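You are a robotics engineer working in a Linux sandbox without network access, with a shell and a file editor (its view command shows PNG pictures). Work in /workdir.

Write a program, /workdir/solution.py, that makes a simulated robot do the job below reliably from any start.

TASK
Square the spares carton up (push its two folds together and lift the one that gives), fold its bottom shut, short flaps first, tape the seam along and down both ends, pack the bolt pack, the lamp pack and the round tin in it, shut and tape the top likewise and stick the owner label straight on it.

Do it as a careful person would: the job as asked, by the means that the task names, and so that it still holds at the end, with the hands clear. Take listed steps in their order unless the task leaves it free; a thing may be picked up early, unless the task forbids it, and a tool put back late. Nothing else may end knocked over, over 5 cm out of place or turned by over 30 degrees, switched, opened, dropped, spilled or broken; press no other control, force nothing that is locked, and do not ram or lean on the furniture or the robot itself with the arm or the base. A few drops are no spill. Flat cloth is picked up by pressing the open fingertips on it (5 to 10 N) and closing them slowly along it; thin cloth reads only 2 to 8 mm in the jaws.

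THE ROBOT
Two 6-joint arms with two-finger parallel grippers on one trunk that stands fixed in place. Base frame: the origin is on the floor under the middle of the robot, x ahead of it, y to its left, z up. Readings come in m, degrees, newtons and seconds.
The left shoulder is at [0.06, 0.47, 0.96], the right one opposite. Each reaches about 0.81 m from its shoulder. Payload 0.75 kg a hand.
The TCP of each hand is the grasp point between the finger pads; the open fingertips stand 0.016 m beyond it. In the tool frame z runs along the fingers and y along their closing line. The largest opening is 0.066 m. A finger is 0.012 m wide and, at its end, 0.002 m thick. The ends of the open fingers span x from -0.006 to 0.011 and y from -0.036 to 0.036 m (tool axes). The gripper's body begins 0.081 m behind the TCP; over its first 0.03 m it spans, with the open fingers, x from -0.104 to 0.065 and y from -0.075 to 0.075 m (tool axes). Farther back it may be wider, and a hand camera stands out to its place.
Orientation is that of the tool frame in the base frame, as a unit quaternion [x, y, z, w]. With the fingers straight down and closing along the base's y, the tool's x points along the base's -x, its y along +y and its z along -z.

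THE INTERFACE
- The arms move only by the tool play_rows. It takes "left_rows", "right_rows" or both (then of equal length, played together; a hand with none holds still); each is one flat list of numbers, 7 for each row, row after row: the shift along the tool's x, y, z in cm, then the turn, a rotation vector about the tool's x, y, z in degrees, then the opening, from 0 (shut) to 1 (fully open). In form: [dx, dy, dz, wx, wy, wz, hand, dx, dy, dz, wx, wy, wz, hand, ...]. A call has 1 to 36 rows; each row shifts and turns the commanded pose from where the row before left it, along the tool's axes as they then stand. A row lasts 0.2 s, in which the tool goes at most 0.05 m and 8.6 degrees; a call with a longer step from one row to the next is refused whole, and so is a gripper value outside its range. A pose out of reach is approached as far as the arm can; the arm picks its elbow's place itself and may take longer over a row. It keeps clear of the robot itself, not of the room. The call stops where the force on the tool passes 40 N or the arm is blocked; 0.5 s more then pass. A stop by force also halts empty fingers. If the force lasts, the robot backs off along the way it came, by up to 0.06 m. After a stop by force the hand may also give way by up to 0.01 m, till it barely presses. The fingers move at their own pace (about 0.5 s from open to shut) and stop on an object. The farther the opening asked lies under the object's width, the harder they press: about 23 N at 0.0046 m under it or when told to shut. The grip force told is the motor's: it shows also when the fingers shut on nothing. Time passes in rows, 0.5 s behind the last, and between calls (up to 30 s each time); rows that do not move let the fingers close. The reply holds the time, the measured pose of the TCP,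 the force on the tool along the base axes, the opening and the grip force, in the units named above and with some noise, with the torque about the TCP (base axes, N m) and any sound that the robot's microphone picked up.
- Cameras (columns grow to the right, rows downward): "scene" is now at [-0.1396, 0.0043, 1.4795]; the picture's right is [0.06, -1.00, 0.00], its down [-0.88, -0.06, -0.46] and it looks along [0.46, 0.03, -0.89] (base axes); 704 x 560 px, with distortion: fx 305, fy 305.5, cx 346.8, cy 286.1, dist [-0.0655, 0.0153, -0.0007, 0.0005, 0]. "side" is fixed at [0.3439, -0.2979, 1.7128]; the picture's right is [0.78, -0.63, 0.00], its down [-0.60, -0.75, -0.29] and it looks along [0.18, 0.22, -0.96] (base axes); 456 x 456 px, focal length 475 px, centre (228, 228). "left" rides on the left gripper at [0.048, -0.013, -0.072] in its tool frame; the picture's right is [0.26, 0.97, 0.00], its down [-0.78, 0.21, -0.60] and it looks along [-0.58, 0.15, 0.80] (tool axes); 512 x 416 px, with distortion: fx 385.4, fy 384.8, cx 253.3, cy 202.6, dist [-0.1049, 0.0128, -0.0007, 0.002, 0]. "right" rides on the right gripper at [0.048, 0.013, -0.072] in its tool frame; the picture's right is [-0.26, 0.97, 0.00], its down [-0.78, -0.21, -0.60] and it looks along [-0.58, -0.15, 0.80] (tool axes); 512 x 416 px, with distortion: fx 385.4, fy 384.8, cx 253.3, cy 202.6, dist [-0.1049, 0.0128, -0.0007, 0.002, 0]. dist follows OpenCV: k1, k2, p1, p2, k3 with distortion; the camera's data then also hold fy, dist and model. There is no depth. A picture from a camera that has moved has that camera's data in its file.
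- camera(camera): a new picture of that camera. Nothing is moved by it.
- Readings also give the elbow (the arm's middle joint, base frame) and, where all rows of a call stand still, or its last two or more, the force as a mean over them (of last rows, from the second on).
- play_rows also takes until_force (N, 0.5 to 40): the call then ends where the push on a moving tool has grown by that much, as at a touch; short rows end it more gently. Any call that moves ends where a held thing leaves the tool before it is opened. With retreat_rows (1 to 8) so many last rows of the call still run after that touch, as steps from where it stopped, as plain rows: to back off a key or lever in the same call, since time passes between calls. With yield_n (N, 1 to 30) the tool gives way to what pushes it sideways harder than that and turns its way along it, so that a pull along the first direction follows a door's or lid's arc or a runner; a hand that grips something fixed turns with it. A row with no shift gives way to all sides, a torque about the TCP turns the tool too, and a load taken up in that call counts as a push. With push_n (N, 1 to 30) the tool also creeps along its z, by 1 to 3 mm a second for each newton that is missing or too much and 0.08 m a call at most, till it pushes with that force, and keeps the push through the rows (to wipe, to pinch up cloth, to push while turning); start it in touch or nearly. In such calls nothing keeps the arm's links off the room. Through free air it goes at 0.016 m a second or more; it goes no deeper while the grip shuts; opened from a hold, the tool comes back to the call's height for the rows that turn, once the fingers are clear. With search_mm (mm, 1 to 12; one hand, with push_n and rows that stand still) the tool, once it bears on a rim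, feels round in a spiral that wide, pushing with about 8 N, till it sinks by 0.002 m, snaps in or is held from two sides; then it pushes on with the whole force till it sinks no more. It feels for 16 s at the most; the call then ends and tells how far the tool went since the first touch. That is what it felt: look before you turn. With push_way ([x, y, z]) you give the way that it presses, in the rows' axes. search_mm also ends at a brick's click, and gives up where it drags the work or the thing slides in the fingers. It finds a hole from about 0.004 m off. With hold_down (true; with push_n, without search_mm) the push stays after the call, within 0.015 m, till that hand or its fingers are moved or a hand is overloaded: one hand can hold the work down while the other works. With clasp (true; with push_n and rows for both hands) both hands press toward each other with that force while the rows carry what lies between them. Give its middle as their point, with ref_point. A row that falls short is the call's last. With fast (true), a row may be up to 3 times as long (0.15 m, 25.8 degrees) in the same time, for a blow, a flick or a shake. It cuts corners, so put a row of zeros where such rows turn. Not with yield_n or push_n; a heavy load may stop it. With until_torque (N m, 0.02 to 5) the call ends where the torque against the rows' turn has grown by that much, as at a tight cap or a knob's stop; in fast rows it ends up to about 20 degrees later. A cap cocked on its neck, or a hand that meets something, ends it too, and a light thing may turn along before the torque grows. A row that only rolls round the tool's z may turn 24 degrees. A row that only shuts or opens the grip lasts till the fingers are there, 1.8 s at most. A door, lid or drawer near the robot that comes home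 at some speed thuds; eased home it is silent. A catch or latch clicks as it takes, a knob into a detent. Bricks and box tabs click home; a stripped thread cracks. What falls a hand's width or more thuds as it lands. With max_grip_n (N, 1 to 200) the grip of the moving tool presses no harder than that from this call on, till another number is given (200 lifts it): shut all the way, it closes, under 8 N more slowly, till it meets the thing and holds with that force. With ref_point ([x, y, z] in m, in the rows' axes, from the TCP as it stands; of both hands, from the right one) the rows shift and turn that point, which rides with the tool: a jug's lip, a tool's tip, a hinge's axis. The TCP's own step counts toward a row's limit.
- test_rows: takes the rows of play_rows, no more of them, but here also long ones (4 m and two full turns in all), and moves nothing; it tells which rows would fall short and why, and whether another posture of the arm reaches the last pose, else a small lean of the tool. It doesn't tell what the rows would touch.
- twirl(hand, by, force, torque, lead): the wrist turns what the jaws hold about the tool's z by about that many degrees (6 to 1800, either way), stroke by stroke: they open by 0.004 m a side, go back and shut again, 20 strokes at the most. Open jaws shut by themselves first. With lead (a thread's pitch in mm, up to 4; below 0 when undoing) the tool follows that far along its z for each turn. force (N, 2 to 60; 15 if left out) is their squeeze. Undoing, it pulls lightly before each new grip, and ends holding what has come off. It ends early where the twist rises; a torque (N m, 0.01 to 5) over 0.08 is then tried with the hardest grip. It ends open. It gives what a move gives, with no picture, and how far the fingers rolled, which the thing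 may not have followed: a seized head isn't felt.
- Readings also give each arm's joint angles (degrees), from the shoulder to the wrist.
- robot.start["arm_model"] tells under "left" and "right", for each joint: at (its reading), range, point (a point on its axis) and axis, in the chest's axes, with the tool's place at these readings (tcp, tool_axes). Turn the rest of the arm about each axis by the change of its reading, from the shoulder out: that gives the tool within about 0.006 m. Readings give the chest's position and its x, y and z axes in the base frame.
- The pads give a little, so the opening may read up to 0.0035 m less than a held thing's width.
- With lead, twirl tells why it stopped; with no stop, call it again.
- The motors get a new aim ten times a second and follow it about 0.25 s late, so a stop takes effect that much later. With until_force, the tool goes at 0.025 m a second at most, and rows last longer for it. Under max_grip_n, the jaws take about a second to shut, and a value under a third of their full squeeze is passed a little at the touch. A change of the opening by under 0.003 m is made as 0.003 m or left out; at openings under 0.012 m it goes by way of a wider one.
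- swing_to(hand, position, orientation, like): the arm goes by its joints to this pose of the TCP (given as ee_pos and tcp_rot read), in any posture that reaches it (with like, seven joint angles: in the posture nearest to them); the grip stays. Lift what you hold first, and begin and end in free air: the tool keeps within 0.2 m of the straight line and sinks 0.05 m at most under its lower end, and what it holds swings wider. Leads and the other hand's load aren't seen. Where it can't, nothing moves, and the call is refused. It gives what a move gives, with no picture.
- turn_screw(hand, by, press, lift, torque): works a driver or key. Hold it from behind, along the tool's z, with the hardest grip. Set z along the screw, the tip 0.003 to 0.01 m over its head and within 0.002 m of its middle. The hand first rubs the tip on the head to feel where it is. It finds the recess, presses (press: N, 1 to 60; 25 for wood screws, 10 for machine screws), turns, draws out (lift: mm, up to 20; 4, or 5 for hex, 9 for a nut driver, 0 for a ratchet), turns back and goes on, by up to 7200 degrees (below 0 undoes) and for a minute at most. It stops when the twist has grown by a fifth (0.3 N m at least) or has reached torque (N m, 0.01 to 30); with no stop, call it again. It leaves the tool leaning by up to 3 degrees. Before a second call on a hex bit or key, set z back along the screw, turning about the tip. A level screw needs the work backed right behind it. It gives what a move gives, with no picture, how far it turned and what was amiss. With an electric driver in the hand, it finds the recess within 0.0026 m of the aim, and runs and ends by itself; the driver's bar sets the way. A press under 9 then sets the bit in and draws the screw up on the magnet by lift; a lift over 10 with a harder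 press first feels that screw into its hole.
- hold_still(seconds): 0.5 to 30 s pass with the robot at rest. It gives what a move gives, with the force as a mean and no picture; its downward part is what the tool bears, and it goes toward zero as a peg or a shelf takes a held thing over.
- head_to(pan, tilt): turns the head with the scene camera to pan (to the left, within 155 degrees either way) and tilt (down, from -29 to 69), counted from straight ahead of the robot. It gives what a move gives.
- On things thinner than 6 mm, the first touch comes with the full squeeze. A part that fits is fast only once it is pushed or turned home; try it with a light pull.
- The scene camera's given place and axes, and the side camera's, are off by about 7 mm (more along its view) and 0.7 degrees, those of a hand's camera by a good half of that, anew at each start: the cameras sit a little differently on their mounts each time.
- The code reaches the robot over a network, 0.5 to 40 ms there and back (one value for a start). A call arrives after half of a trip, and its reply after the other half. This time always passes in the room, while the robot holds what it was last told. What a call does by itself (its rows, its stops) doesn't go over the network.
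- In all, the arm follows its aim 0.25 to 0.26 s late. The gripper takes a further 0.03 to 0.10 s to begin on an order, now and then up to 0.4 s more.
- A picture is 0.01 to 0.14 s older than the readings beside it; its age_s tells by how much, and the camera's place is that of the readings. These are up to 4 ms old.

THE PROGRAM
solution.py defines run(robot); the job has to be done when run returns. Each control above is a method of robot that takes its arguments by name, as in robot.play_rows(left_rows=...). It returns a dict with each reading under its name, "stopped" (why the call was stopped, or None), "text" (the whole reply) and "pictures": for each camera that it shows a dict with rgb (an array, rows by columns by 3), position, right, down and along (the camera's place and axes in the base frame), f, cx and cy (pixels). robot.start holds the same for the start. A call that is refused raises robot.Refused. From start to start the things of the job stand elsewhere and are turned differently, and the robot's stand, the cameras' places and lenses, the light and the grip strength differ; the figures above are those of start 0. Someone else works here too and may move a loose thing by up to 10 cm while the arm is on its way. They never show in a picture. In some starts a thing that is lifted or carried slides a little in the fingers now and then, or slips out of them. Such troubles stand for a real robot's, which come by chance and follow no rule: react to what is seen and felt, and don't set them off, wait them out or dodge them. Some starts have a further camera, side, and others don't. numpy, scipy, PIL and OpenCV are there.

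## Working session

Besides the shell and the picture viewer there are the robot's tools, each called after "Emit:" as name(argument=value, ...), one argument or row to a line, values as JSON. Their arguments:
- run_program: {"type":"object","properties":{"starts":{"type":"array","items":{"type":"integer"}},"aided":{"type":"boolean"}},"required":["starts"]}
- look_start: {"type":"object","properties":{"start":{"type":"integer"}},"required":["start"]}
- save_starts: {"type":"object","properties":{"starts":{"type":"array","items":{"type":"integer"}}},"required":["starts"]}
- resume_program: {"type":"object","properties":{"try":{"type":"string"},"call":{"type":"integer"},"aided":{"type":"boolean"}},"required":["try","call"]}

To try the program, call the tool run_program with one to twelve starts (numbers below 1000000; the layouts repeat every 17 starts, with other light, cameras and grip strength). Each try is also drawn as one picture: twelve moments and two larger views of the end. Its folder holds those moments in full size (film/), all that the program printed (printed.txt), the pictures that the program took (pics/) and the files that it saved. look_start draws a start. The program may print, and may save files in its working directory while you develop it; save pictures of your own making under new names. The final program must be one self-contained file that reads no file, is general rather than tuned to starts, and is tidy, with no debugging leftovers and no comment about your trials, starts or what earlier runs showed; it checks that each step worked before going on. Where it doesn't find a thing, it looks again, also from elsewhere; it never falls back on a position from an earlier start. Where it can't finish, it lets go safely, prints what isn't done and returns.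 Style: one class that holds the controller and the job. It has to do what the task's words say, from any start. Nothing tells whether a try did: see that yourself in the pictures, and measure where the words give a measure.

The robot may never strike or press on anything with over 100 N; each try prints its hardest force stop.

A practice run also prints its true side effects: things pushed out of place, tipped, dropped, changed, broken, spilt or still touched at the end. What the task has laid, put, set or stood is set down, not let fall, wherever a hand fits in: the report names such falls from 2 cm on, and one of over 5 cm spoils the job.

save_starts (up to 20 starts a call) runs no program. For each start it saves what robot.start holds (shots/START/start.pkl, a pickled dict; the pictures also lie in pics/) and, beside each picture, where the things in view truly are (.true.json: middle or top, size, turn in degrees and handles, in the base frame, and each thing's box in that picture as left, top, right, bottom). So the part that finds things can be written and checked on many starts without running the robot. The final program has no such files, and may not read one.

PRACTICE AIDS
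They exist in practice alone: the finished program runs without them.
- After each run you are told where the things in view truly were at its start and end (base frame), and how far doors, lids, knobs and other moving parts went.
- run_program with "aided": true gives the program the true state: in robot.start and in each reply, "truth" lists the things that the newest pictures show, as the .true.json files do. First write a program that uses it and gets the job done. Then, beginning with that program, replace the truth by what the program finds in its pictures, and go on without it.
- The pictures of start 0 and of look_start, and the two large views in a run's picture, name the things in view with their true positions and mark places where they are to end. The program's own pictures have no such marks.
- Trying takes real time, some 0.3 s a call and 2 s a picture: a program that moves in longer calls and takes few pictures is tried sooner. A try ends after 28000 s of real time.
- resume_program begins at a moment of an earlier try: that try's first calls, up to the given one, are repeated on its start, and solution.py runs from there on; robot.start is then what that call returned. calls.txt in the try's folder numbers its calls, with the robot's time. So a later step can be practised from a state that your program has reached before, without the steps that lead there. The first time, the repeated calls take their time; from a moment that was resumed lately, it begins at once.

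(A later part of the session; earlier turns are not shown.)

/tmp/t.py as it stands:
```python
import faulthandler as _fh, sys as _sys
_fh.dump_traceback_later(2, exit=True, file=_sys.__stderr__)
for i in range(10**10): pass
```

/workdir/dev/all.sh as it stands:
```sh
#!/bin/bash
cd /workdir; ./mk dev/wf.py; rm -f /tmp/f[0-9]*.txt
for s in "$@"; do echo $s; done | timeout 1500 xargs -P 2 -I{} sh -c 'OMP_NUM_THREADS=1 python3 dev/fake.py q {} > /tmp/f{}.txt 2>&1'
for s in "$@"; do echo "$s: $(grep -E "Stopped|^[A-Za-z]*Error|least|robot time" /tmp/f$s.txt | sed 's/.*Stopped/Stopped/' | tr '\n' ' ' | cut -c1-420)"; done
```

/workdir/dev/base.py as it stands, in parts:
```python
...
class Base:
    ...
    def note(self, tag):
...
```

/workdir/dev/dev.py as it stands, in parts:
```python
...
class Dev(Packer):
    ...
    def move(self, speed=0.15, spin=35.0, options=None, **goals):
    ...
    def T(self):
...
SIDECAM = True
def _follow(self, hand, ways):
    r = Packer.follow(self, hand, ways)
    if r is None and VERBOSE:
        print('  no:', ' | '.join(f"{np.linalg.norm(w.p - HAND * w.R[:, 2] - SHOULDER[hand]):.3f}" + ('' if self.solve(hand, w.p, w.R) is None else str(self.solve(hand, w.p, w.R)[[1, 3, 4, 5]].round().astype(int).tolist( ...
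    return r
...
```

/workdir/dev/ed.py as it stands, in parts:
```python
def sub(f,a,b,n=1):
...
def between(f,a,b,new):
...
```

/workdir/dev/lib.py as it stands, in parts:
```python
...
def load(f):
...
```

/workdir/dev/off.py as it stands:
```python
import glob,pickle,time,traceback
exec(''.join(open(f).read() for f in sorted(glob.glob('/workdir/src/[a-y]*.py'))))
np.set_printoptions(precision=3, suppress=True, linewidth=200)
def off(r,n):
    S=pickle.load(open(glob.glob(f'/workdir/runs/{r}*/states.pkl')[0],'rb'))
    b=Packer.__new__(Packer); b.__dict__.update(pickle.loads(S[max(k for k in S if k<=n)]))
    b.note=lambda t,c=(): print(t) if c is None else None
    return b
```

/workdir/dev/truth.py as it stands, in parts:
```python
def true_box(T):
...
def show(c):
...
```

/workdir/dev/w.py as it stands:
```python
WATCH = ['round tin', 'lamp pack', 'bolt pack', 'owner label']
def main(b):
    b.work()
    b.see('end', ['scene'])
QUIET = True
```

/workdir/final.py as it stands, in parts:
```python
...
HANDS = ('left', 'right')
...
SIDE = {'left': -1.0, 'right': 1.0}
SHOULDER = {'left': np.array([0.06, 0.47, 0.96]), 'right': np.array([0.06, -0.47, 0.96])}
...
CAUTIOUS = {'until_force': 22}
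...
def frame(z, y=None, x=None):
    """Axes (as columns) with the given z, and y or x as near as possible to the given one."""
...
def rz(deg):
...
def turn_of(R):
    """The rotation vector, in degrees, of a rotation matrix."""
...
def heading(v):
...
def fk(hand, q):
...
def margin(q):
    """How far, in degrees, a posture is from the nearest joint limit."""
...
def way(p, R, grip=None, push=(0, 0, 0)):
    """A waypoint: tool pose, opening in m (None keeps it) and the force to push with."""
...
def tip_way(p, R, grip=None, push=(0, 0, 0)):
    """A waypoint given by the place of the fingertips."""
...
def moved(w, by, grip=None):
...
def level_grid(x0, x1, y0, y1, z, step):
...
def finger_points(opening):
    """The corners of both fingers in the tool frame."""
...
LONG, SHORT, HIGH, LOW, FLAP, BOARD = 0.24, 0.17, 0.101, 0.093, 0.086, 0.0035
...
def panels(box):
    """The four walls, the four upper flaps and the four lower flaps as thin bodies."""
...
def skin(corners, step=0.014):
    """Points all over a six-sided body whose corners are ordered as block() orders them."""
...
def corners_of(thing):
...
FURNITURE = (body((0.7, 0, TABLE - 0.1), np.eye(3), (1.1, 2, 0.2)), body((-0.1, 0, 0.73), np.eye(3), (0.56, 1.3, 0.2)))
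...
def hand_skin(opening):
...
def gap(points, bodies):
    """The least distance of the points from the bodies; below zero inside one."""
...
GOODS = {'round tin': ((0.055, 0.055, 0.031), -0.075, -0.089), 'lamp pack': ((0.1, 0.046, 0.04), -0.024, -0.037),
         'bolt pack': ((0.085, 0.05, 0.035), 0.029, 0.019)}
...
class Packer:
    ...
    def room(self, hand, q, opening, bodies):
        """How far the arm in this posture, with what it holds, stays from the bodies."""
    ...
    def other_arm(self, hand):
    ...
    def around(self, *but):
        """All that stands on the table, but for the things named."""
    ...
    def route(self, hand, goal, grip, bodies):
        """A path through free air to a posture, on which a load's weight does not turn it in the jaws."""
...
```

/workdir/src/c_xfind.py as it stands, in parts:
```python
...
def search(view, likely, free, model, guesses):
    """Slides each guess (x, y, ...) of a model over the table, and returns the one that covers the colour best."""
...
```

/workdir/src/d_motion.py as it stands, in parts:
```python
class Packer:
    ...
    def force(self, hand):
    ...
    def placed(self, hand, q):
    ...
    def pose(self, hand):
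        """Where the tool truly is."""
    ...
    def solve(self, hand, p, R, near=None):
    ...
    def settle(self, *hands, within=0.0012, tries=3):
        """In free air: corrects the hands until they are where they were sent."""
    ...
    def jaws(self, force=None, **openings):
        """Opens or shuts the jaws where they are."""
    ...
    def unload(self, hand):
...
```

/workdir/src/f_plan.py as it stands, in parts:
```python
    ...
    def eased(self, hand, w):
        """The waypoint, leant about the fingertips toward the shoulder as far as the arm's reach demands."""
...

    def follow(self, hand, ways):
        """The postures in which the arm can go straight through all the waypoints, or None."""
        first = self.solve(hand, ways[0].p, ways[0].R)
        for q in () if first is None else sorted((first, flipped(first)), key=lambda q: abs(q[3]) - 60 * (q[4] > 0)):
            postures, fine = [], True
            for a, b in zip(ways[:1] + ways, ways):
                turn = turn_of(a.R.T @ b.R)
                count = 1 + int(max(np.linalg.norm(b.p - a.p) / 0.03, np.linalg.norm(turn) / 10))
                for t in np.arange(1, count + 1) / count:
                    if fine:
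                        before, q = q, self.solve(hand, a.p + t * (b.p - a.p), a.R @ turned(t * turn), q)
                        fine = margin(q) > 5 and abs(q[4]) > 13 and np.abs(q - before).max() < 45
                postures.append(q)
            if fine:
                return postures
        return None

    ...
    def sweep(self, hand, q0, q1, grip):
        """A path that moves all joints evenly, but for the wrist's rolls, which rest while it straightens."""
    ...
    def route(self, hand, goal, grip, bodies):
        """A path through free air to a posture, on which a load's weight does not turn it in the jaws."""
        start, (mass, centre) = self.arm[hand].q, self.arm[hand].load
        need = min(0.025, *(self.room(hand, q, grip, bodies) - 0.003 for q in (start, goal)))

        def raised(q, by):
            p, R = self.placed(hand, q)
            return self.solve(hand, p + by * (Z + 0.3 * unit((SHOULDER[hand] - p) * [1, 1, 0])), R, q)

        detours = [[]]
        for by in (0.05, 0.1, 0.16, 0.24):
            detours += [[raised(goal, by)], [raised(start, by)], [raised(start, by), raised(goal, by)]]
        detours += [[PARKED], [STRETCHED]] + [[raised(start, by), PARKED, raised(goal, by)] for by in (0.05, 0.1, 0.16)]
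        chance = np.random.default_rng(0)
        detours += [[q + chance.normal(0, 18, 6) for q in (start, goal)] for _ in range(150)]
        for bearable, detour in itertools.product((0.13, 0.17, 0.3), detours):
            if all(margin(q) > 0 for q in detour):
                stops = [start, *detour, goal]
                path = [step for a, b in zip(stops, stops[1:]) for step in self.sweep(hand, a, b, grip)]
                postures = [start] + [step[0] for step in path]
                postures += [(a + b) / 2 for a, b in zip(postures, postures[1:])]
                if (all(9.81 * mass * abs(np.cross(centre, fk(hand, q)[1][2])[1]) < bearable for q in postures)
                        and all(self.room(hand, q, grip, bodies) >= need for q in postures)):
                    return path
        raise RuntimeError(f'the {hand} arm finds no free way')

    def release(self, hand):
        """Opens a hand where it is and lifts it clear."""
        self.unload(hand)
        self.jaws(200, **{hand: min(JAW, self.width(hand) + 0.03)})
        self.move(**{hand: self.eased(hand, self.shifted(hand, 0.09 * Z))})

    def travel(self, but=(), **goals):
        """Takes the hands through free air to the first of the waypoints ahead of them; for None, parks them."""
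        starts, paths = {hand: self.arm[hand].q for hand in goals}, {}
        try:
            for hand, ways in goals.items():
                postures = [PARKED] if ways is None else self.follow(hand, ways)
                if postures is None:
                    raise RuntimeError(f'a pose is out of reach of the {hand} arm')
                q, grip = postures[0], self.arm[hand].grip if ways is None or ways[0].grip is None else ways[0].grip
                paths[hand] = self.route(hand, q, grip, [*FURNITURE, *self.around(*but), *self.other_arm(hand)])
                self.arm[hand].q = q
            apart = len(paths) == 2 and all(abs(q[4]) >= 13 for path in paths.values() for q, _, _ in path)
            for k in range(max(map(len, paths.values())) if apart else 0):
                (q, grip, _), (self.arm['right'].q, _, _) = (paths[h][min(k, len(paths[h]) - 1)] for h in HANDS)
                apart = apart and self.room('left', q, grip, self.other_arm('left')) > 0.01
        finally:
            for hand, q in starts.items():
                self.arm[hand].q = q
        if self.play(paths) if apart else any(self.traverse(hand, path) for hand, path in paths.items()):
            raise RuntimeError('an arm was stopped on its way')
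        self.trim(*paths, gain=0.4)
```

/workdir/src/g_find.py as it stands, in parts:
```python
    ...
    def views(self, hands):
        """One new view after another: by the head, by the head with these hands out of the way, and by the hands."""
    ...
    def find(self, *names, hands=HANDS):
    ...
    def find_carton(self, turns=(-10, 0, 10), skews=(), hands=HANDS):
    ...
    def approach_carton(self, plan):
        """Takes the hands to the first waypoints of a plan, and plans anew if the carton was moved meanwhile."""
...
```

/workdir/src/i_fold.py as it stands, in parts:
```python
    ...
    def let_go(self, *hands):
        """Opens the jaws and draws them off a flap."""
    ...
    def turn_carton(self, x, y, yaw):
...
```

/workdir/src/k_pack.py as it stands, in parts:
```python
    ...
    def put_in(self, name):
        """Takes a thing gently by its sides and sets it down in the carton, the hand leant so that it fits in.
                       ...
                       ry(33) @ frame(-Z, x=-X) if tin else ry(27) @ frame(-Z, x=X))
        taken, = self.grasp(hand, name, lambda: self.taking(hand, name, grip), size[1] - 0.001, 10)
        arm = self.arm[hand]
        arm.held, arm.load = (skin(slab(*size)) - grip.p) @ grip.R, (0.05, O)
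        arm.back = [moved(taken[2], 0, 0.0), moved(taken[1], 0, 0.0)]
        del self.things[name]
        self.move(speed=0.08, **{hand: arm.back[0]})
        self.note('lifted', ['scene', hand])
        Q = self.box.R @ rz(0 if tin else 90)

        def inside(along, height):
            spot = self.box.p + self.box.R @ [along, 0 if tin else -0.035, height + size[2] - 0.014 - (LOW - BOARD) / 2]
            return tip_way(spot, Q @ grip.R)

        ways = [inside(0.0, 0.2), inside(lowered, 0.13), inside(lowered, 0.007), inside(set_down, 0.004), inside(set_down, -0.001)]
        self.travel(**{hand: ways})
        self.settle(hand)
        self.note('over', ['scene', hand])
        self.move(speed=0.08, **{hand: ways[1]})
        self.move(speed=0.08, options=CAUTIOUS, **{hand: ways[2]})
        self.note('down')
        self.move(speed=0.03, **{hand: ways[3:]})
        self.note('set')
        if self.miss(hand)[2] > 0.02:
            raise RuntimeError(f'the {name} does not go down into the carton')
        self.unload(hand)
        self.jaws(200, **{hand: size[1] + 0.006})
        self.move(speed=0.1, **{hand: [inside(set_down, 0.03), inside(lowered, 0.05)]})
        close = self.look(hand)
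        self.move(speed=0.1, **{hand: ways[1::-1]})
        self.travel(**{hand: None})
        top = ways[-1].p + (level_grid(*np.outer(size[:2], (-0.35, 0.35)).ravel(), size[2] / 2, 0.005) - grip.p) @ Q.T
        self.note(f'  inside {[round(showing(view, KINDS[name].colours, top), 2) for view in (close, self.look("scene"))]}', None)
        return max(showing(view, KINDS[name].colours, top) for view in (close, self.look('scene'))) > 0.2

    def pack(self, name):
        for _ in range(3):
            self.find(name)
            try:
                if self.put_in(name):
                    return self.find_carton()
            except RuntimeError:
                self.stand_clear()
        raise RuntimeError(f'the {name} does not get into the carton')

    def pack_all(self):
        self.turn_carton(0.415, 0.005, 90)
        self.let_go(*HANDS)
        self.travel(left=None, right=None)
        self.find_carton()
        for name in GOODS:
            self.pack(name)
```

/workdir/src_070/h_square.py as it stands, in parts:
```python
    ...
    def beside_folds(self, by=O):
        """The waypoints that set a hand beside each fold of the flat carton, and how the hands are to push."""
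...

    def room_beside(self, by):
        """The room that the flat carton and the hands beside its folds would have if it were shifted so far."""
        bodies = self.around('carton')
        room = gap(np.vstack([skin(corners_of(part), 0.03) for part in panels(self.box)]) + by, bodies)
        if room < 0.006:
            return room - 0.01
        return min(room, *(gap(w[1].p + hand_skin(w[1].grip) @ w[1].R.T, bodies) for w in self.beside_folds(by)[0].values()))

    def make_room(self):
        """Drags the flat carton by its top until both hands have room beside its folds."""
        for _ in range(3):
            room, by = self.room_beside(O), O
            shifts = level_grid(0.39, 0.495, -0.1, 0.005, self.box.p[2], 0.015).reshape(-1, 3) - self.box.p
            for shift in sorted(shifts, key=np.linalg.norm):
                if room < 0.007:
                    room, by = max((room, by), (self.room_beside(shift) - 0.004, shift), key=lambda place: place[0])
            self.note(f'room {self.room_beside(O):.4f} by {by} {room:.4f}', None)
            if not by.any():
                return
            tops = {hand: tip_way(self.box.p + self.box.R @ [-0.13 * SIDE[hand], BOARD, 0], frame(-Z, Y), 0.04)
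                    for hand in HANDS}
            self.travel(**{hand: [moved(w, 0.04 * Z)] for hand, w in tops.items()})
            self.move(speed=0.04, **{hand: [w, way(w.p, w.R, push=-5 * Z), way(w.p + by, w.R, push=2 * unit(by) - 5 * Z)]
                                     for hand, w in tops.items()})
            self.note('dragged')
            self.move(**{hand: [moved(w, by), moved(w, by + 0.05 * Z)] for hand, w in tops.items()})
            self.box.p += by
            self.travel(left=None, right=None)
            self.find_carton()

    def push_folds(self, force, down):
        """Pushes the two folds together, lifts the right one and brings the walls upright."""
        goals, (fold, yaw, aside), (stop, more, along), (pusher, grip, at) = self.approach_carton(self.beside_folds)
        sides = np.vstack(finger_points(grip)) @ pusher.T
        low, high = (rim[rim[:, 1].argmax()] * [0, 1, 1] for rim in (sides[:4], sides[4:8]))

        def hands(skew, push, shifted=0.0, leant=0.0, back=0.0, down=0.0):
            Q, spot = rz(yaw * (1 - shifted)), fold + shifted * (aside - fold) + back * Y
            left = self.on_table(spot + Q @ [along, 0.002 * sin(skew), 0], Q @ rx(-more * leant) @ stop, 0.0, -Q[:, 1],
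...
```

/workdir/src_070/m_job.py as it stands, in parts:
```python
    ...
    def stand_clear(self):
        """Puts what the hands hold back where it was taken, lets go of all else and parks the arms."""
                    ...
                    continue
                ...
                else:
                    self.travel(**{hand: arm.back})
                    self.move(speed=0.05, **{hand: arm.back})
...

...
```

View /workdir/v/a.png

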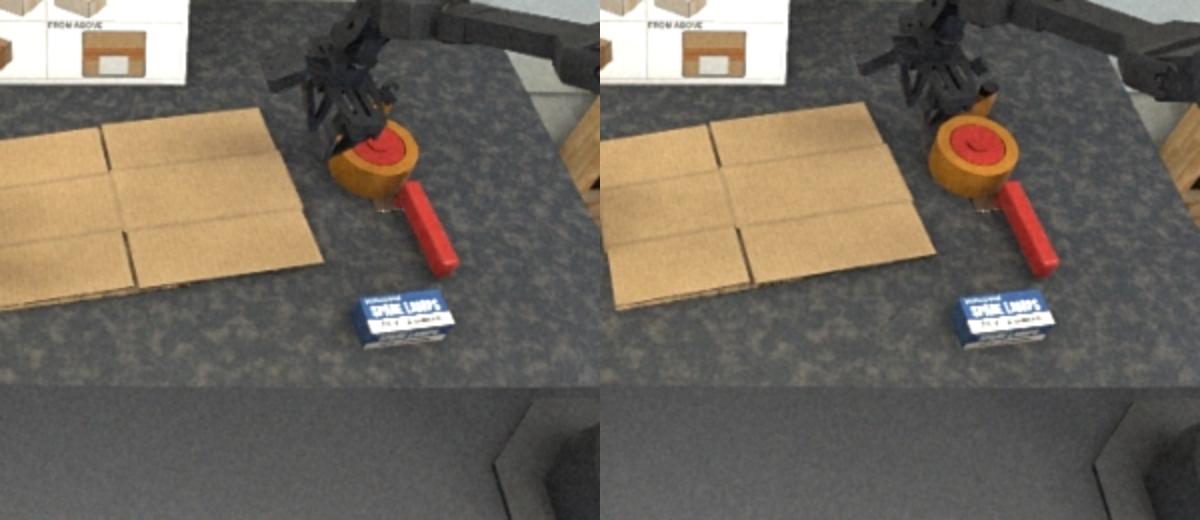

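```bash
cd /workdir && grep -l "was blocked" runs/*/printed.txt | tr '\n' ' '; cat > /tmp/a.py <<'EOF'
exec(open('/workdir/dev/off.py').read())
import os
out=[]
for d in sorted(glob.glob('/workdir/runs/0[78]*/printed.txt')):
    r=d.split('/')[-2]; t=open(d).read()
    for m in re.finditer(r'#(\d+) pushed',t):
        n=int(m[1])
        try: b=off(r,n)
        except Exception: continue
        a=b.arm['right']; p,R=fk('right',a.q-a.offset)
        blocked=bool(re.search(rf'#({n}|{n+1}) stopped.*blocked',t))
        out.append((round(np.linalg.norm(a.command[0]-p)*1000),round(np.linalg.norm(turn_of(R.T@a.command[1])),1),r[:3]+r[9:],blocked,round(np.linalg.norm(a.push))))
print(sorted(out)[-22:]); print(sorted(out)[:5])
EOF
timeout 300 python3 /tmp/a.py; grep -h "was blocked" runs/*/printed.txt | cut -c1-110 | sort | uniq -c | sort -rn | head
```

```text
runs/009_start1/printed.txt runs/010_start1/printed.txt runs/029_start1/printed.txt runs/055_start1/printed.txt runs/083_start28/printed.txt [(51, np.float64(6.3), '07034', False, 19), (53, np.float64(5.9), '08118', False, 18), (53, np.float64(6.3), '08346', False, 18), (54, np.float64(6.0), '08318', False, 18), (54, np.float64(6.2), '07039', False, 18), (54, np.float64(6.2), '07046', False, 18), (54, np.float64(6.2), '08046', False, 18), (54, np.float64(6.2), '08146', False, 18), (54, np.float64(6.3), '07846', False, 18), (56, np.float64(6.1), '08319', False, 18), (56, np.float64(6.2), '07043', False, 18), (56, np.float64(6.2), '07843', False, 18), (58, np.float64(6.3), '08121', False, 18), (59, np.float64(6.1), '07034', False, 18), (61, np.float64(6.3), '08037', False, 18), (62, np.float64(6.3), '08156', False, 18), (62, np.float64(6.4), '07037', False, 18), (62, np.float64(6.4), '07837', False, 18), (63, np.float64(6.3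), '08127', False, 18), (63, np.float64(6.3), '08327', False, 18), (63, np.float64(6.5), '07834', False, 19), (74, np.float64(6.7), '08328', True, 18)]
[(0, np.float64(0.1), '07834', False, 0), (0, np.float64(0.1), '08328', True, 0), (46, np.float64(5.5), '08358', False, 18), (46, np.float64(5.6), '07041', False, 18), (46, np.float64(5.6), '08158', False, 18)]
      1    #73 stopped in row 6 (right hand): the arm was blocked; the commanded pose is now the measured one
      1    #72 stopped in row 9 (right hand): the arm was blocked; the commanded pose is now the measured one
      1    #52 stopped in row 1 (right hand): the arm was blocked (hand on something outside); the commanded pose is n
      1    #18 stopped in row 1 (right hand): the arm was blocked (hand on something outside); the commanded pose is n
      1    #17 stopped in row 2 (right hand): the arm was blocked (hand on something outside); the commanded pose is n
      1    #16 stopped in row 1 (right hand): the arm was blocked (hand on something outside); the commanded pose is n
      1    #154 stopped in row 5 (left hand): the arm was blocked (hand on something outside); the commanded pose is n
      1    #153 stopped in row 3 (left hand): the arm was blocked (hand on something outside); the commanded pose is n
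      1    #152 stopped in row 4 (left hand): the arm was blocked (hand on something outside); the commanded pose is n
      1    #151 stopped in row 2 (left hand): the arm was blocked (hand on something outside); the commanded pose is n
```

```bash
cd /workdir && grep -n "" runs/083_start27/calls.txt | sed -n 258,268p; grep -n -A3 "^#260 lifted" runs/083_start27/printed.txt | cut -c1-150; cat > /tmp/a.py <<'EOF'
exec(open('/workdir/dev/off.py').read())
exec(open('/workdir/dev/truth.py').read())
b=off('083_start27',260); g=off('083_start27',261).arm['left'].q
print(show(b.box), b.box.flaps[0], b.arm['left'].q, g)
bodies=[*FURNITURE,*b.around(),*b.other_arm('left')]
print([round(b.room('left',q,0.,bodies),4) for q in (b.arm['left'].q,g)])
for q,_,_ in b.route('left',g,0.,bodies): print(b.placed('left',q)[0], round(b.room('left',q,0.,panels(b.box)),4))
V=pickle.load(open('/workdir/runs/083_start27/views.pkl','rb'))
for v in V:
    if 240<v.n<270 and v.camera=='scene':
        c=true_box(v.truth); print(v.n, c and show(c), c and c.flaps[0])
    if 'red tape gun' in v.truth and v.n<160 and v.truth['red tape gun']['centre'][2]<.76: print(v.n,v.truth['red tape gun']['centre'],v.truth['red tape gun']['yaw'],end=' ')
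EOF
timeout 300 python3 /tmp/a.py; for r in 18 19; do python3 dev/t.py 083_start$r 296 308 | grep -v "q 0" | cut -c1-150; done; grep -n "def hold_flaps" -A42 src/i_fold.py
```

```text
258:258 445.4 s play_rows
259:259 445.4 s camera
260:260 445.4 s camera
261:261 448.8 s play_rows
262:262 449.5 s play_rows
263:263 450.2 s play_rows
264:264 450.2 s camera
265:265 450.3 s camera
266:266 451.8 s play_rows
267:267 456.1 s play_rows
268:268 456.8 s play_rows
174:#260 lifted L[487 256 832]e[1 2 -4]F[-1 0 -9]w51 R[293 -469 1054]e[-1 0 -1]F[4 1 0]w52 | C[411 0 772] h90 r0 t0 s91 bb90 fb90 lb90 rb90 bolt[492 2
175-#265 over L[442 7 963]e[1 0 0]F[5 -9 -4]w50 R[293 -469 1054]e[-1 0 -1]F[2 1 1]w52 | C[418 -28 772] h81 r-0 t0 s91 bb90 fb90 lb90 rb90 roun[406 -11
176-   #267 stopped in row 5 (left hand): the force on the tool changed by as much as was asked; the commanded pose now lies on the row's line, as far
177-#268 down L[443 31 848]e[0 0 0]F[1 -4 0]w50 R[292 -469 1054]e[-2 0 -1]F[0 0 -3]w52 | C[419 -28 772] h81 r0 t0 s91 bb90 fb90 lb90 rb90 rt5 bolt[448
C[413   7 772] h90 r0 t0 s90 [0. 0. 0. 0.] [ 29.453  21.941 110.418 -16.977  22.221  28.376] [ 57.85   42.234  47.903 -23.374  75.938  60.912]
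[np.float64(0.0109), np.float64(0.0212)]
[0.48  0.257 0.87 ] 0.06
[0.471 0.262 0.903] 0.06
[0.459 0.267 0.935] 0.06
[0.471 0.234 0.942] 0.06
[0.479 0.2   0.948] 0.0401
[0.483 0.166 0.952] 0.0142
[0.483 0.131 0.956] 0.0114
[0.479 0.098 0.959] 0.0145
[0.47  0.066 0.961] 0.0164
[0.458 0.035 0.963] 0.0178
[0.441 0.007 0.963] 0.0212
3 [0.575, -0.413, 0.749] 24.0 5 [0.575, -0.413, 0.749] 24.0 8 [0.575, -0.413, 0.749] 24.0 9 [0.575, -0.413, 0.749] 24.0 12 [0.575, -0.413, 0.749] 24.0 14 [0.575, -0.413, 0.749] 24.0 17 [0.575, -0.413, 0.749] 24.0 18 [0.575, -0.413, 0.749] 24.0 21 [0.575, -0.413, 0.749] 24.0 23 [0.575, -0.413, 0.749] 24.0 24 [0.575, -0.413, 0.749] 24.0 26 [0.575, -0.413, 0.749] 24.0 27 [0.575, -0.413, 0.749] 24.0 29 [0.575, -0.413, 0.749] 24.0 30 [0.575, -0.413, 0.749] 24.0 32 [0.575, -0.413, 0.749] 24.0 33 [0.575, -0.413, 0.749] 24.0 34 [0.575, -0.413, 0.749] 24.0 39 [0.575, -0.413, 0.749] 24.0 58 [0.575, -0.413, 0.749] 24.0 60 [0.575, -0.413, 0.749] 24.0 112 [0.575, -0.413, 0.749] 24.0 114 [0.575, -0.413, 0.749] 24.0 122 [0.585, -0.439, 0.749] -8.0 127 [0.585, -0.439, 0.749] -8.0 129 [0.585, -0.439, 0.749] -8.0 131 [0.585, -0.439, 0.749] -8.0 246 C[411   0 772] h90 r-0 t0 s91 [ 1.1  0.  -1.3  0. ]
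247 C[411   0 772] h90 r-0 t0 s91 [ 1.1  0.  -1.3  0. ]
248 C[411   0 772] h90 r-0 t0 s91 [ 1.1  0.  -1.3  0. ]
249 C[411   0 772] h90 r-0 t0 s91 [ 1.1  0.  -1.3  0. ]
259 C[411   0 772] h90 r0 t0 s91 [ 1.1  0.9  0.  -0.1]
264 C[418 -28 772] h81 r-0 t0 s91 [ 1.1  0.9 -1.2  0.2]
== 083_start18
#296 folded R[443 -141 819]e[0 -3 0]F[-13 -14 22]w66 ft90
#299 astride L[388 -32 843]e[1 5 0]F[-8 16 31]w55 roun[506 -81 743]y112 bolt[420 -5 743]y67
#300 stopped in row 2 (left hand): force 40 N
#307 gripped R[456 -402 748]e[-4 1 -2]F[-1 -1 3]w22 | C[421 -49 772] h156 r-0 t0 s88 lamp[471 -40 747]y-115
== 083_start19
#298 folded L[497 -8 819]e[-2 4 -1]F[-5 9 17]w66 bt90
#301 folded R[443 -141 818]e[0 -3 -1]F[-10 -10 18]w66 ft90
#304 stopped in row 12 (left hand): force 40 N
#305 astride L[387 -32 844]e[0 0 0]F[2 -1 2]w55 roun[495 -86 743]y-68
#308 astride L[388 -35 843]e[1 1 1]F[-2 5 23]w55 R[427 -175 893]e[2 2 8]F[4 2 -2]w66
180:    def hold_flaps(self, folds):
181-        """Pushes the left long flap down through these folds, until a left finger bears on each long flap."""
182-        ways = [self.outer_push((3, 0.03, -42, 1), fold, 0, 0.055, max(0, fold - 45) / 7.5, 0.06) for fold in folds]
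183-        self.travel(left=[moved(ways[0], 0.03 * Z)] + ways)
184-        self.move(speed=0.06, left=ways + [way(ways[-1].p, ways[-1].R, push=-15 * Z)])
185-        self.box.flaps[0] = 90
186-        self.note('astride')
187-        if np.linalg.norm(self.miss('left')) > 0.016:
188-            raise RuntimeError('the long flaps do not lie shut')
189-
190-    def shut(self):
191-        """Folds the upper flaps shut, the short ones first; the left hand stays on them."""
192-        self.fold_short_flaps()
193-        self.locate_carton(self.look('scene'))
194-        self.crease_left_flap()
195-        self.locate_carton(self.look('scene'))
196-        self.fold_long_flaps(**self.turn_carton(0.418, -0.05, SEAM))
```

```bash
cd /workdir && sed -n 150,202p src/h_square.py; grep -n "def alike" -A5 src/*.py; sed -n 1,60p src/i_fold.py
```

```text
    def flap_grip(self, box, k, fold, slant, side, grip=None, depth=0.03):
        """The waypoint that holds upper flap k by its edge, the hand slanted in the flap's plane."""
        w = flap(box, k, fold)
        R = frame(w.along * sin(slant) - w.reach * cos(slant), y=side * w.face)
        return tip_way(w.hinge + w.reach * (FLAP - depth), R, grip)

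    def standing_up(self):
        """The waypoints that take the lying tube by its upper bottom flap and stand it on end, bottom up."""
        box = carton(self.box.p, self.box.R @ rx(180), 180 - self.box.skew)
        hinge = wall(box, 3).hinge
        offset = box.R[:, 0] * ((box.p - hinge) @ box.R[:, 0] - 0.01)
        hinge, yaw = hinge + offset, heading(-box.R[:, 2])
        goal = np.array([self.depth + 0.055, -0.05, TABLE + FLAP + HIGH + 0.001])
        options = []
        for side, slant, bend in itertools.product((1, -1), (22, 30, 38), (35, 42, 50)):
            hold = moved(self.flap_grip(box, 3, -bend, slant, side, JAW, 0.036), offset)
            under = moved(hold, -min(0.038, hold.p[2] - TABLE - 0.05) * Z)

            def carried(to, tilt):
                turn = ry(tilt) @ rz(-yaw)
                return way(to + turn @ (hold.p - hinge), turn @ hold.R)

            ways = [moved(under, 0.045 * box.R[:, 2] + 0.06 * Z), moved(under, 0.045 * box.R[:, 2]), under, hold,
                    carried(hinge + 0.1 * Z, 10)]
            ways += [carried(goal + [x, 0, z], 90 - bend) for x, z in ((-0.12, 0.06), (-0.02, 0.04), (-0.015, 0.014), (0, 0))]
            options.append((1e-4 * (slant - 22) + 3e-4 * (bend - 35), ways, ways))
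        return [{'right': self.choose('right', options, [FURNITURE[1], *self.around('carton')])}]

    def stand_up(self):
        self.travel(left=None, right=None)
        for _ in range(3):
            self.find_carton(skews=(15, 28, 40))
            ways = self.approach_carton(self.standing_up)[0]['right']
            self.move(right=ways[1], speed=0.1)
            self.settle('right')
            self.move(right=ways[2:4], speed=0.06)
            self.note('scooped')
            self.jaws(right=0.0)
            self.note('pinched')
            if self.width('right') > 0.0015:
                break
            self.move(right=ways[3::-1], speed=0.08)
        else:
            raise RuntimeError("the lying carton's flap cannot be taken")
        self.move(right=ways[4:6], speed=0.1)
        self.note('hangs')
        self.move(right=ways[6:], speed=0.06)
        self.note('stands')
        self.jaws(right=0.04)
        self.move(right=moved(ways[-1], -0.06 * ways[-1].R[:, 2]))
        self.box = carton([self.depth, -0.04, TABLE + FLAP + HIGH / 2], rz(90), 145)
        self.find_carton(skews=(125, 135, 145, 155))
src/a_geom.py:150:def alike(a, b):
src/a_geom.py-151-    """Whether two poses are the same but for the errors of seeing."""
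src/a_geom.py-152-    return np.linalg.norm(a.p - b.p) < 0.012 and np.linalg.norm(turn_of(a.R @ b.R.T)) < 7
src/a_geom.py-153-

    def pinch(self, box, hold, fold=0.0):
        """The waypoint of a hand that pinches an upper flap, given as (flap, place along it, slant, side)."""
        k, along, slant, side = hold
        return moved(self.flap_grip(box, k, fold, slant, side, 0.0, 0.033), along * wall(box, k).along)

    def leading(self, places, stages):
        """The waypoints that pinch two flaps, given as (flap, place along it, slants, sides), and lead the carton."""
        box, holds, ways = self.box, {}, {}
        path = [box, *(carton(stage.p + 0.007 * Z, stage.R, stage.skew) for stage in (box, *stages)), stages[-1]]
        for hand, (k, along, slants, sides) in places.items():
            options = []
            for side, slant, bend in itertools.product(sides, slants, (0, 10)):
                held = [self.pinch(stage, (k, along, slant, side), -bend) for stage in path]
                held = [self.eased(hand, moved(held[0], 0.055 * Z, JAW)), moved(held[0], 0, JAW), *held[1:]]
                cost = 1e-4 * (abs(slant) + 3 * bend)
                options.append((cost, held, (held, (k, along, slant, side))))
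            ways[hand], holds[hand] = self.choose(hand, options, [])
        return ways, holds

    def lead_by_flaps(self, places, stages):
        """Leads the carton through stages by two opposite flaps, and returns how they are held."""
        for _ in range(3):
            ways, holds = self.approach_carton(lambda: self.leading(places, stages))
            self.settle(*HANDS, within=0.003)
            self.move(speed=0.08, **{hand: w[1] for hand, w in ways.items()})
            self.jaws(left=0.0, right=0.0)
            self.note('pinched')
            if min(map(self.width, HANDS)) > 0.0015:
                self.move(speed=0.08, **{hand: w[2:] for hand, w in ways.items()})
                self.box = carton(stages[-1].p, stages[-1].R, stages[-1].skew, self.box.flaps)
                return holds
            self.let_go(*HANDS)
            self.travel(left=None, right=None)
            self.find_carton(skews=[self.box.skew + more for more in (-10, 0, 10)])
        raise RuntimeError("the carton's flaps cannot be taken")

    def let_go(self, *hands):
        """Opens the jaws and draws them off a flap."""
        self.jaws(**{hand: 0.04 for hand in hands})
        self.move(**{hand: self.eased(hand, self.shifted(hand, 0.055 * unit(Z - self.aim(hand)[1][:, 2])))
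                     for hand in hands})

    def true_up(self):
        """Bends the corners past square, so that they stay square."""
        places = {hand: (k, 0.0, range(-24, 25, 8), (1, -1)) for hand, k in zip(HANDS, (0, 2))}
        past = 28.0
        for _ in range(3):
            self.lead_by_flaps(places, [carton([self.depth - 0.01, -0.015, self.box.p[2]], rz(90), skew)
                                        for skew in (90, past, 90)])
            self.let_go(*HANDS)
            self.find_carton(skews=(80, 90, 100))
            if abs(self.box.skew - 90) < 8:
                return
            past = max(15.0, past - (self.box.skew - 90)) if self.box.skew > 90 else 140.0
        raise RuntimeError('the carton does not stay square')

    def turn_carton(self, x, y, yaw):
        return self.lead_by_flaps({'left': (3, 0.082, (-45, -30, -15), (1, -1)), 'right': (1, 0.075, (0,), (-1,))},
                                  [carton([x, y, self.box.p[2]], rz(yaw))])
```

```bash
cd /workdir && cat > /tmp/e.py <<'EOF'
exec(open('dev/ed.py').read())
f='src/h_square.py'
between(f,"    def room_beside(self, by):","    def make_room(",'''    def hardest_push(self, w):
        """The force along the folds' line above which the right arm gives so far here that it counts as blocked."""
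        q = self.solve('right', w.p, w.R)
        lead = self.lead('right', q, 0, 18 * self.box.R[:, 0]) - self.lead('right', q, 0, O)
        return 18 * 0.062 / np.linalg.norm(fk('right', q + lead)[0] - fk('right', q)[0])

    def room_beside(self, by):
        """The room of the flat carton and the hands beside its folds, were it shifted so far; less if too far out."""
        bodies = self.around('carton')
        room = gap(np.vstack([skin(corners_of(part), 0.03) for part in panels(self.box)]) + by, bodies)
        if room < 0.006:
            return room - 0.01
        try:
            left, right = (ways[1] for ways in self.beside_folds(by)[0].values())
        except RuntimeError:
            return -0.05
        return min(room, 0.007 + 0.004 * (self.hardest_push(right) - 18),
                   *(gap(w.p + hand_skin(w.grip) @ w.R.T, bodies) for w in (left, right)))

''')
between(f,"            tops = {hand: tip_way(","            self.travel(**{hand: [moved(w, 0.04 * Z)]",'''            tops = {}
            for hand in HANDS:
                spot = self.box.p + self.box.R @ [-0.14 * SIDE[hand], BOARD, 0]
                farther = max((O, by), key=lambda shift: np.linalg.norm(spot + shift - SHOULDER[hand]))
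                upright = tip_way(spot + farther, frame(-Z, x=SHOULDER[hand] - spot), 0.04)
                tops[hand] = moved(self.eased(hand, moved(upright, 0.05 * Z)), -0.05 * Z - farther)
''')
sub(f,"        sides = np.vstack(finger_points(grip)) @ pusher.T\n","        force = np.clip(self.hardest_push(goals['right'][1]), 17, force)\n        sides = np.vstack(finger_points(grip)) @ pusher.T\n")
f='src/f_plan.py'
sub(f,"def follow(self, hand, ways):","def follow(self, hand, ways, spare=5):")
sub(f,"margin(q) > 5 and abs","margin(q) > spare and abs")
sub(f,"else self.follow(hand, ways)\n                if postures is None","else self.follow(hand, ways) or self.follow(hand, ways, 0)\n                if postures is None")
between(f,"        need = min(0.025,","        def raised(",'''        ends = [(self.placed(hand, q)[0], self.room(hand, q, grip, bodies) - 0.003) for q in (start, goal)]

        def clear(q, growth):
            need = min(room + growth * np.linalg.norm(self.placed(hand, q)[0] - p) for p, room in ends)
            return self.room(hand, q, grip, bodies) >= min(need, 0.025 + 0.03 * growth)

''')
between(f,"        for bearable, detour in itertools.product(","        raise RuntimeError(f'the {hand} arm finds no free way')",'''        for growth, bearable, count in ((0.25, 0.13, 50), (0, 0.13, None), (0, 0.17, None), (0, 0.3, None)):
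            for detour in detours[:count]:
                if all(margin(q) > 0 for q in detour):
                    stops = [start, *detour, goal]
                    path = [step for a, b in zip(stops, stops[1:]) for step in self.sweep(hand, a, b, grip)]
                    postures = [start] + [step[0] for step in path]
                    postures += [(a + b) / 2 for a, b in zip(postures, postures[1:])]
                    if (all(9.81 * mass * abs(np.cross(centre, fk(hand, q)[1][2])[1]) < bearable for q in postures)
                            and all(clear(q, growth) for q in postures)):
                        return path
''')
f='src/i_fold.py'
sub(f,"""        self.move(speed=0.06, left=ways + [way(ways[-1].p, ways[-1].R, push=-15 * Z)])
""","""        self.move(speed=0.06, left=ways + [way(ways[-1].p, ways[-1].R, push=-8 * Z)])
        self.move(left=way(ways[-1].p, ways[-1].R, push=-np.clip(34 - self.force('left')[2], 6, 15) * Z))
""")
f='src/k_pack.py'
between(f,"        Q = self.box.R @ rz(0 if tin else 90)","        self.settle(hand)\n        self.note('over'",'''
        def lowering():
            Q = self.box.R @ rz(0 if tin else 90)
            floor = self.box.p + self.box.R @ [0, 0 if tin else -0.035, size[2] - 0.014 - (LOW - BOARD) / 2]
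            return {hand: [tip_way(floor + self.box.R @ [along, 0, height], Q @ grip.R) for along, height in (
                (0.0, 0.2), (lowered, 0.13), (lowered, 0.007), (set_down, 0.004), (set_down, -0.001))]}, Q

        goals, Q = self.approach_carton(lowering)
        ways = goals[hand]
''')
between(f,"        self.move(speed=0.08, **{hand: ways[1]})","        self.unload(hand)\n        self.jaws(200, **{hand: size[1]",'''        self.move(speed=0.08, **{hand: ways[1]})
        self.move(speed=0.08, options=CAUTIOUS, **{hand: ways[2]})
        self.note('down')
        if self.pose(hand)[0][2] > ways[2].p[2] + 0.025:
            raise RuntimeError(f'the {name} does not go down into the carton')
        self.move(speed=0.03, **{hand: ways[3:]})
        self.note('set')
''')
sub(f,"[inside(set_down, 0.03), inside(lowered, 0.05)]","[moved(ways[3], 0.026 * Z), moved(ways[2], 0.043 * Z)]")
between(f,"    def pack(self, name):","    def pack_all(self):",'''    def pack(self, name):
        """Turns the open carton across the table if it stands otherwise, and puts one of the goods in."""
        for _ in range(3):
            if np.linalg.norm(self.box.p[:2] - (0.415, 0.005)) > 0.025 or abs(heading(self.box.R[:, 0]) - 90) > 8:
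                self.turn_carton(0.415, 0.005, 90)
                self.let_go(*HANDS)
                self.travel(left=None, right=None)
                self.find_carton()
            self.find(name)
            try:
                done = self.put_in(name)
            except RuntimeError:
                self.stand_clear()
                done = False
            self.find_carton()
            if done:
                return
        raise RuntimeError(f'the {name} does not get into the carton')

''')
sub(f,"""        self.turn_carton(0.415, 0.005, 90)
        self.let_go(*HANDS)
        self.travel(left=None, right=None)
        self.find_carton()
        for name in GOODS:""","""        for name in GOODS:""")
f='src/m_job.py'
sub(f,"self.travel(**{hand: arm.back})","self.travel(**{hand: arm.back[:1]})")
EOF
python3 /tmp/e.py; sed -i 's/def _follow(self, hand, ways):/def _follow(self, hand, ways, spare=5):/; s/r = Packer.follow(self, hand, ways)/r = Packer.follow(self, hand, ways, spare)/' dev/dev.py; cat > /tmp/a.py <<'EOF'
exec(open('/workdir/dev/off.py').read())
exec(open('/workdir/dev/truth.py').read())
for r in ('083_start28','083_start27','081_start56','080_start37','083_start58','078_start34'):
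    t=open(f'/workdir/runs/{r}/printed.txt').read(); n=int(re.search(r'#(\d+) pushed',t)[1])
    b=off(r,n-4); b.note=lambda *a: None; w=b.beside_folds()[0]['right'][1]
    print(r,show(b.box),round(b.hardest_push(w),1),round(b.room_beside(O),4),end=' | ')
    b=off(r,34); b.note=lambda *a: None; b.box=off(r,36).box if r[-2:]!='28' else true_box(pickle.load(open(f'/workdir/runs/{r}/views.pkl','rb'))[-16].truth) or b.box
    b.things=off(r,n).things
    room,by=b.room_beside(O),O; r0=room; t0=time.time()
    for shift in sorted(level_grid(0.39, 0.495, -0.1, 0.005, b.box.p[2], 0.015).reshape(-1, 3) - b.box.p, key=np.linalg.norm):
        if room < 0.007: room, by = max((room, by), (b.room_beside(shift) - 0.004, shift), key=lambda place: place[0])
    print(show(b.box),round(r0,4),by,round(room,4),round(time.time()-t0))
b=off('083_start27',260); g=off('083_start27',261).arm['left'].q
bodies=[*FURNITURE,*b.around(),*b.other_arm('left')]
print([round(b.room('left',q,0.,panels(b.box)),3) for q,_,_ in b.route('left',g,0.,bodies)])
EOF
timeout 500 python3 /tmp/a.py
```

```text
083_start28 C[483 -71 727] h100 r0 t90 s2 16.3 0.0004 | C[478 -92 728] h100 r1 t90 s2 -0.0046 [-0.043  0.007  0.   ] 0.0083 14
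083_start27 C[424 -20 727] h98 r0 t90 s2 19.1 0.0115 | C[424 -20 727] h98 r0 t90 s2 0.0115 [0. 0. 0.] 0.0115 0
081_start56 C[484 -49 726] h89 r0 t90 s2 20.0 0.01 | C[488 -33 727] h90 r0 t90 s2 0.0043 [-0.008 -0.022  0.   ] 0.0073 7
080_start37 C[470 -38 726] h91 r0 t90 s2 20.1 0.0141 | C[498 -32 727] h90 r0 t90 s2 -0.0085 [-0.033 -0.008  0.   ] 0.0101 12
083_start58 C[412 -65 726] h87 r0 t90 s1 27.7 -0.0031 | C[428 -48 726] h87 r0 t90 s2 -0.0101 [-0.023 -0.022  0.   ] -0.0064 43
078_start34 C[467 -56 726] h91 r0 t90 s2 20.6 0.005 | C[480 -58 726] h91 r0 t90 s2 -0.0001 [-0.015  0.003  0.   ] 0.0024 25
[0.06, 0.06, 0.06, 0.06, np.float64(0.05), np.float64(0.045), np.float64(0.059), 0.06, 0.06, 0.06, 0.06, 0.06, np.float64(0.055), np.float64(0.021)]
```

```bash
cd /workdir && timeout 550 dev/all.sh 10 11 2>&1 | tail -30
```

```text
10: robot time 590 cpu 16 least [(118, -0.009), (119, -0.042), (120, -0.036), (121, 0.011), (122, 0.01), (123, 0.011), (124, 0.004), (125, -0.001), (126, -0.005), (127, -0.009), (128, -0.006), (278, -0.013), (279, -0.053), (280, -0.047), (281, 0.003), (282, 0.008), (283, 0.0), (284, -0.009), (285, -0.014), (286, -0.019), (287, -0.023), (288, -0.02), (289, 0.005)] 307L.labe-10 
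11: robot time 606 cpu 37 least [(124, -0.009), (125, -0.042), (126, -0.036), (127, 0.011), (128, 0.01), (129, 0.011), (130, 0.004), (131, -0.001), (132, -0.005), (133, -0.009), (134, -0.006), (284, -0.013), (285, -0.053), (286, -0.047), (287, 0.003), (288, 0.008), (289, 0.0), (290, -0.009), (291, -0.014), (292, -0.019), (293, -0.023), (294, -0.02), (295, 0.005)] 50l.tab2 51l.tab2 311L.labe-10 
```

```bash
cd /workdir && ./mk dev/w.py && wc -l solution.py
```

```text
2277 solution.py
```

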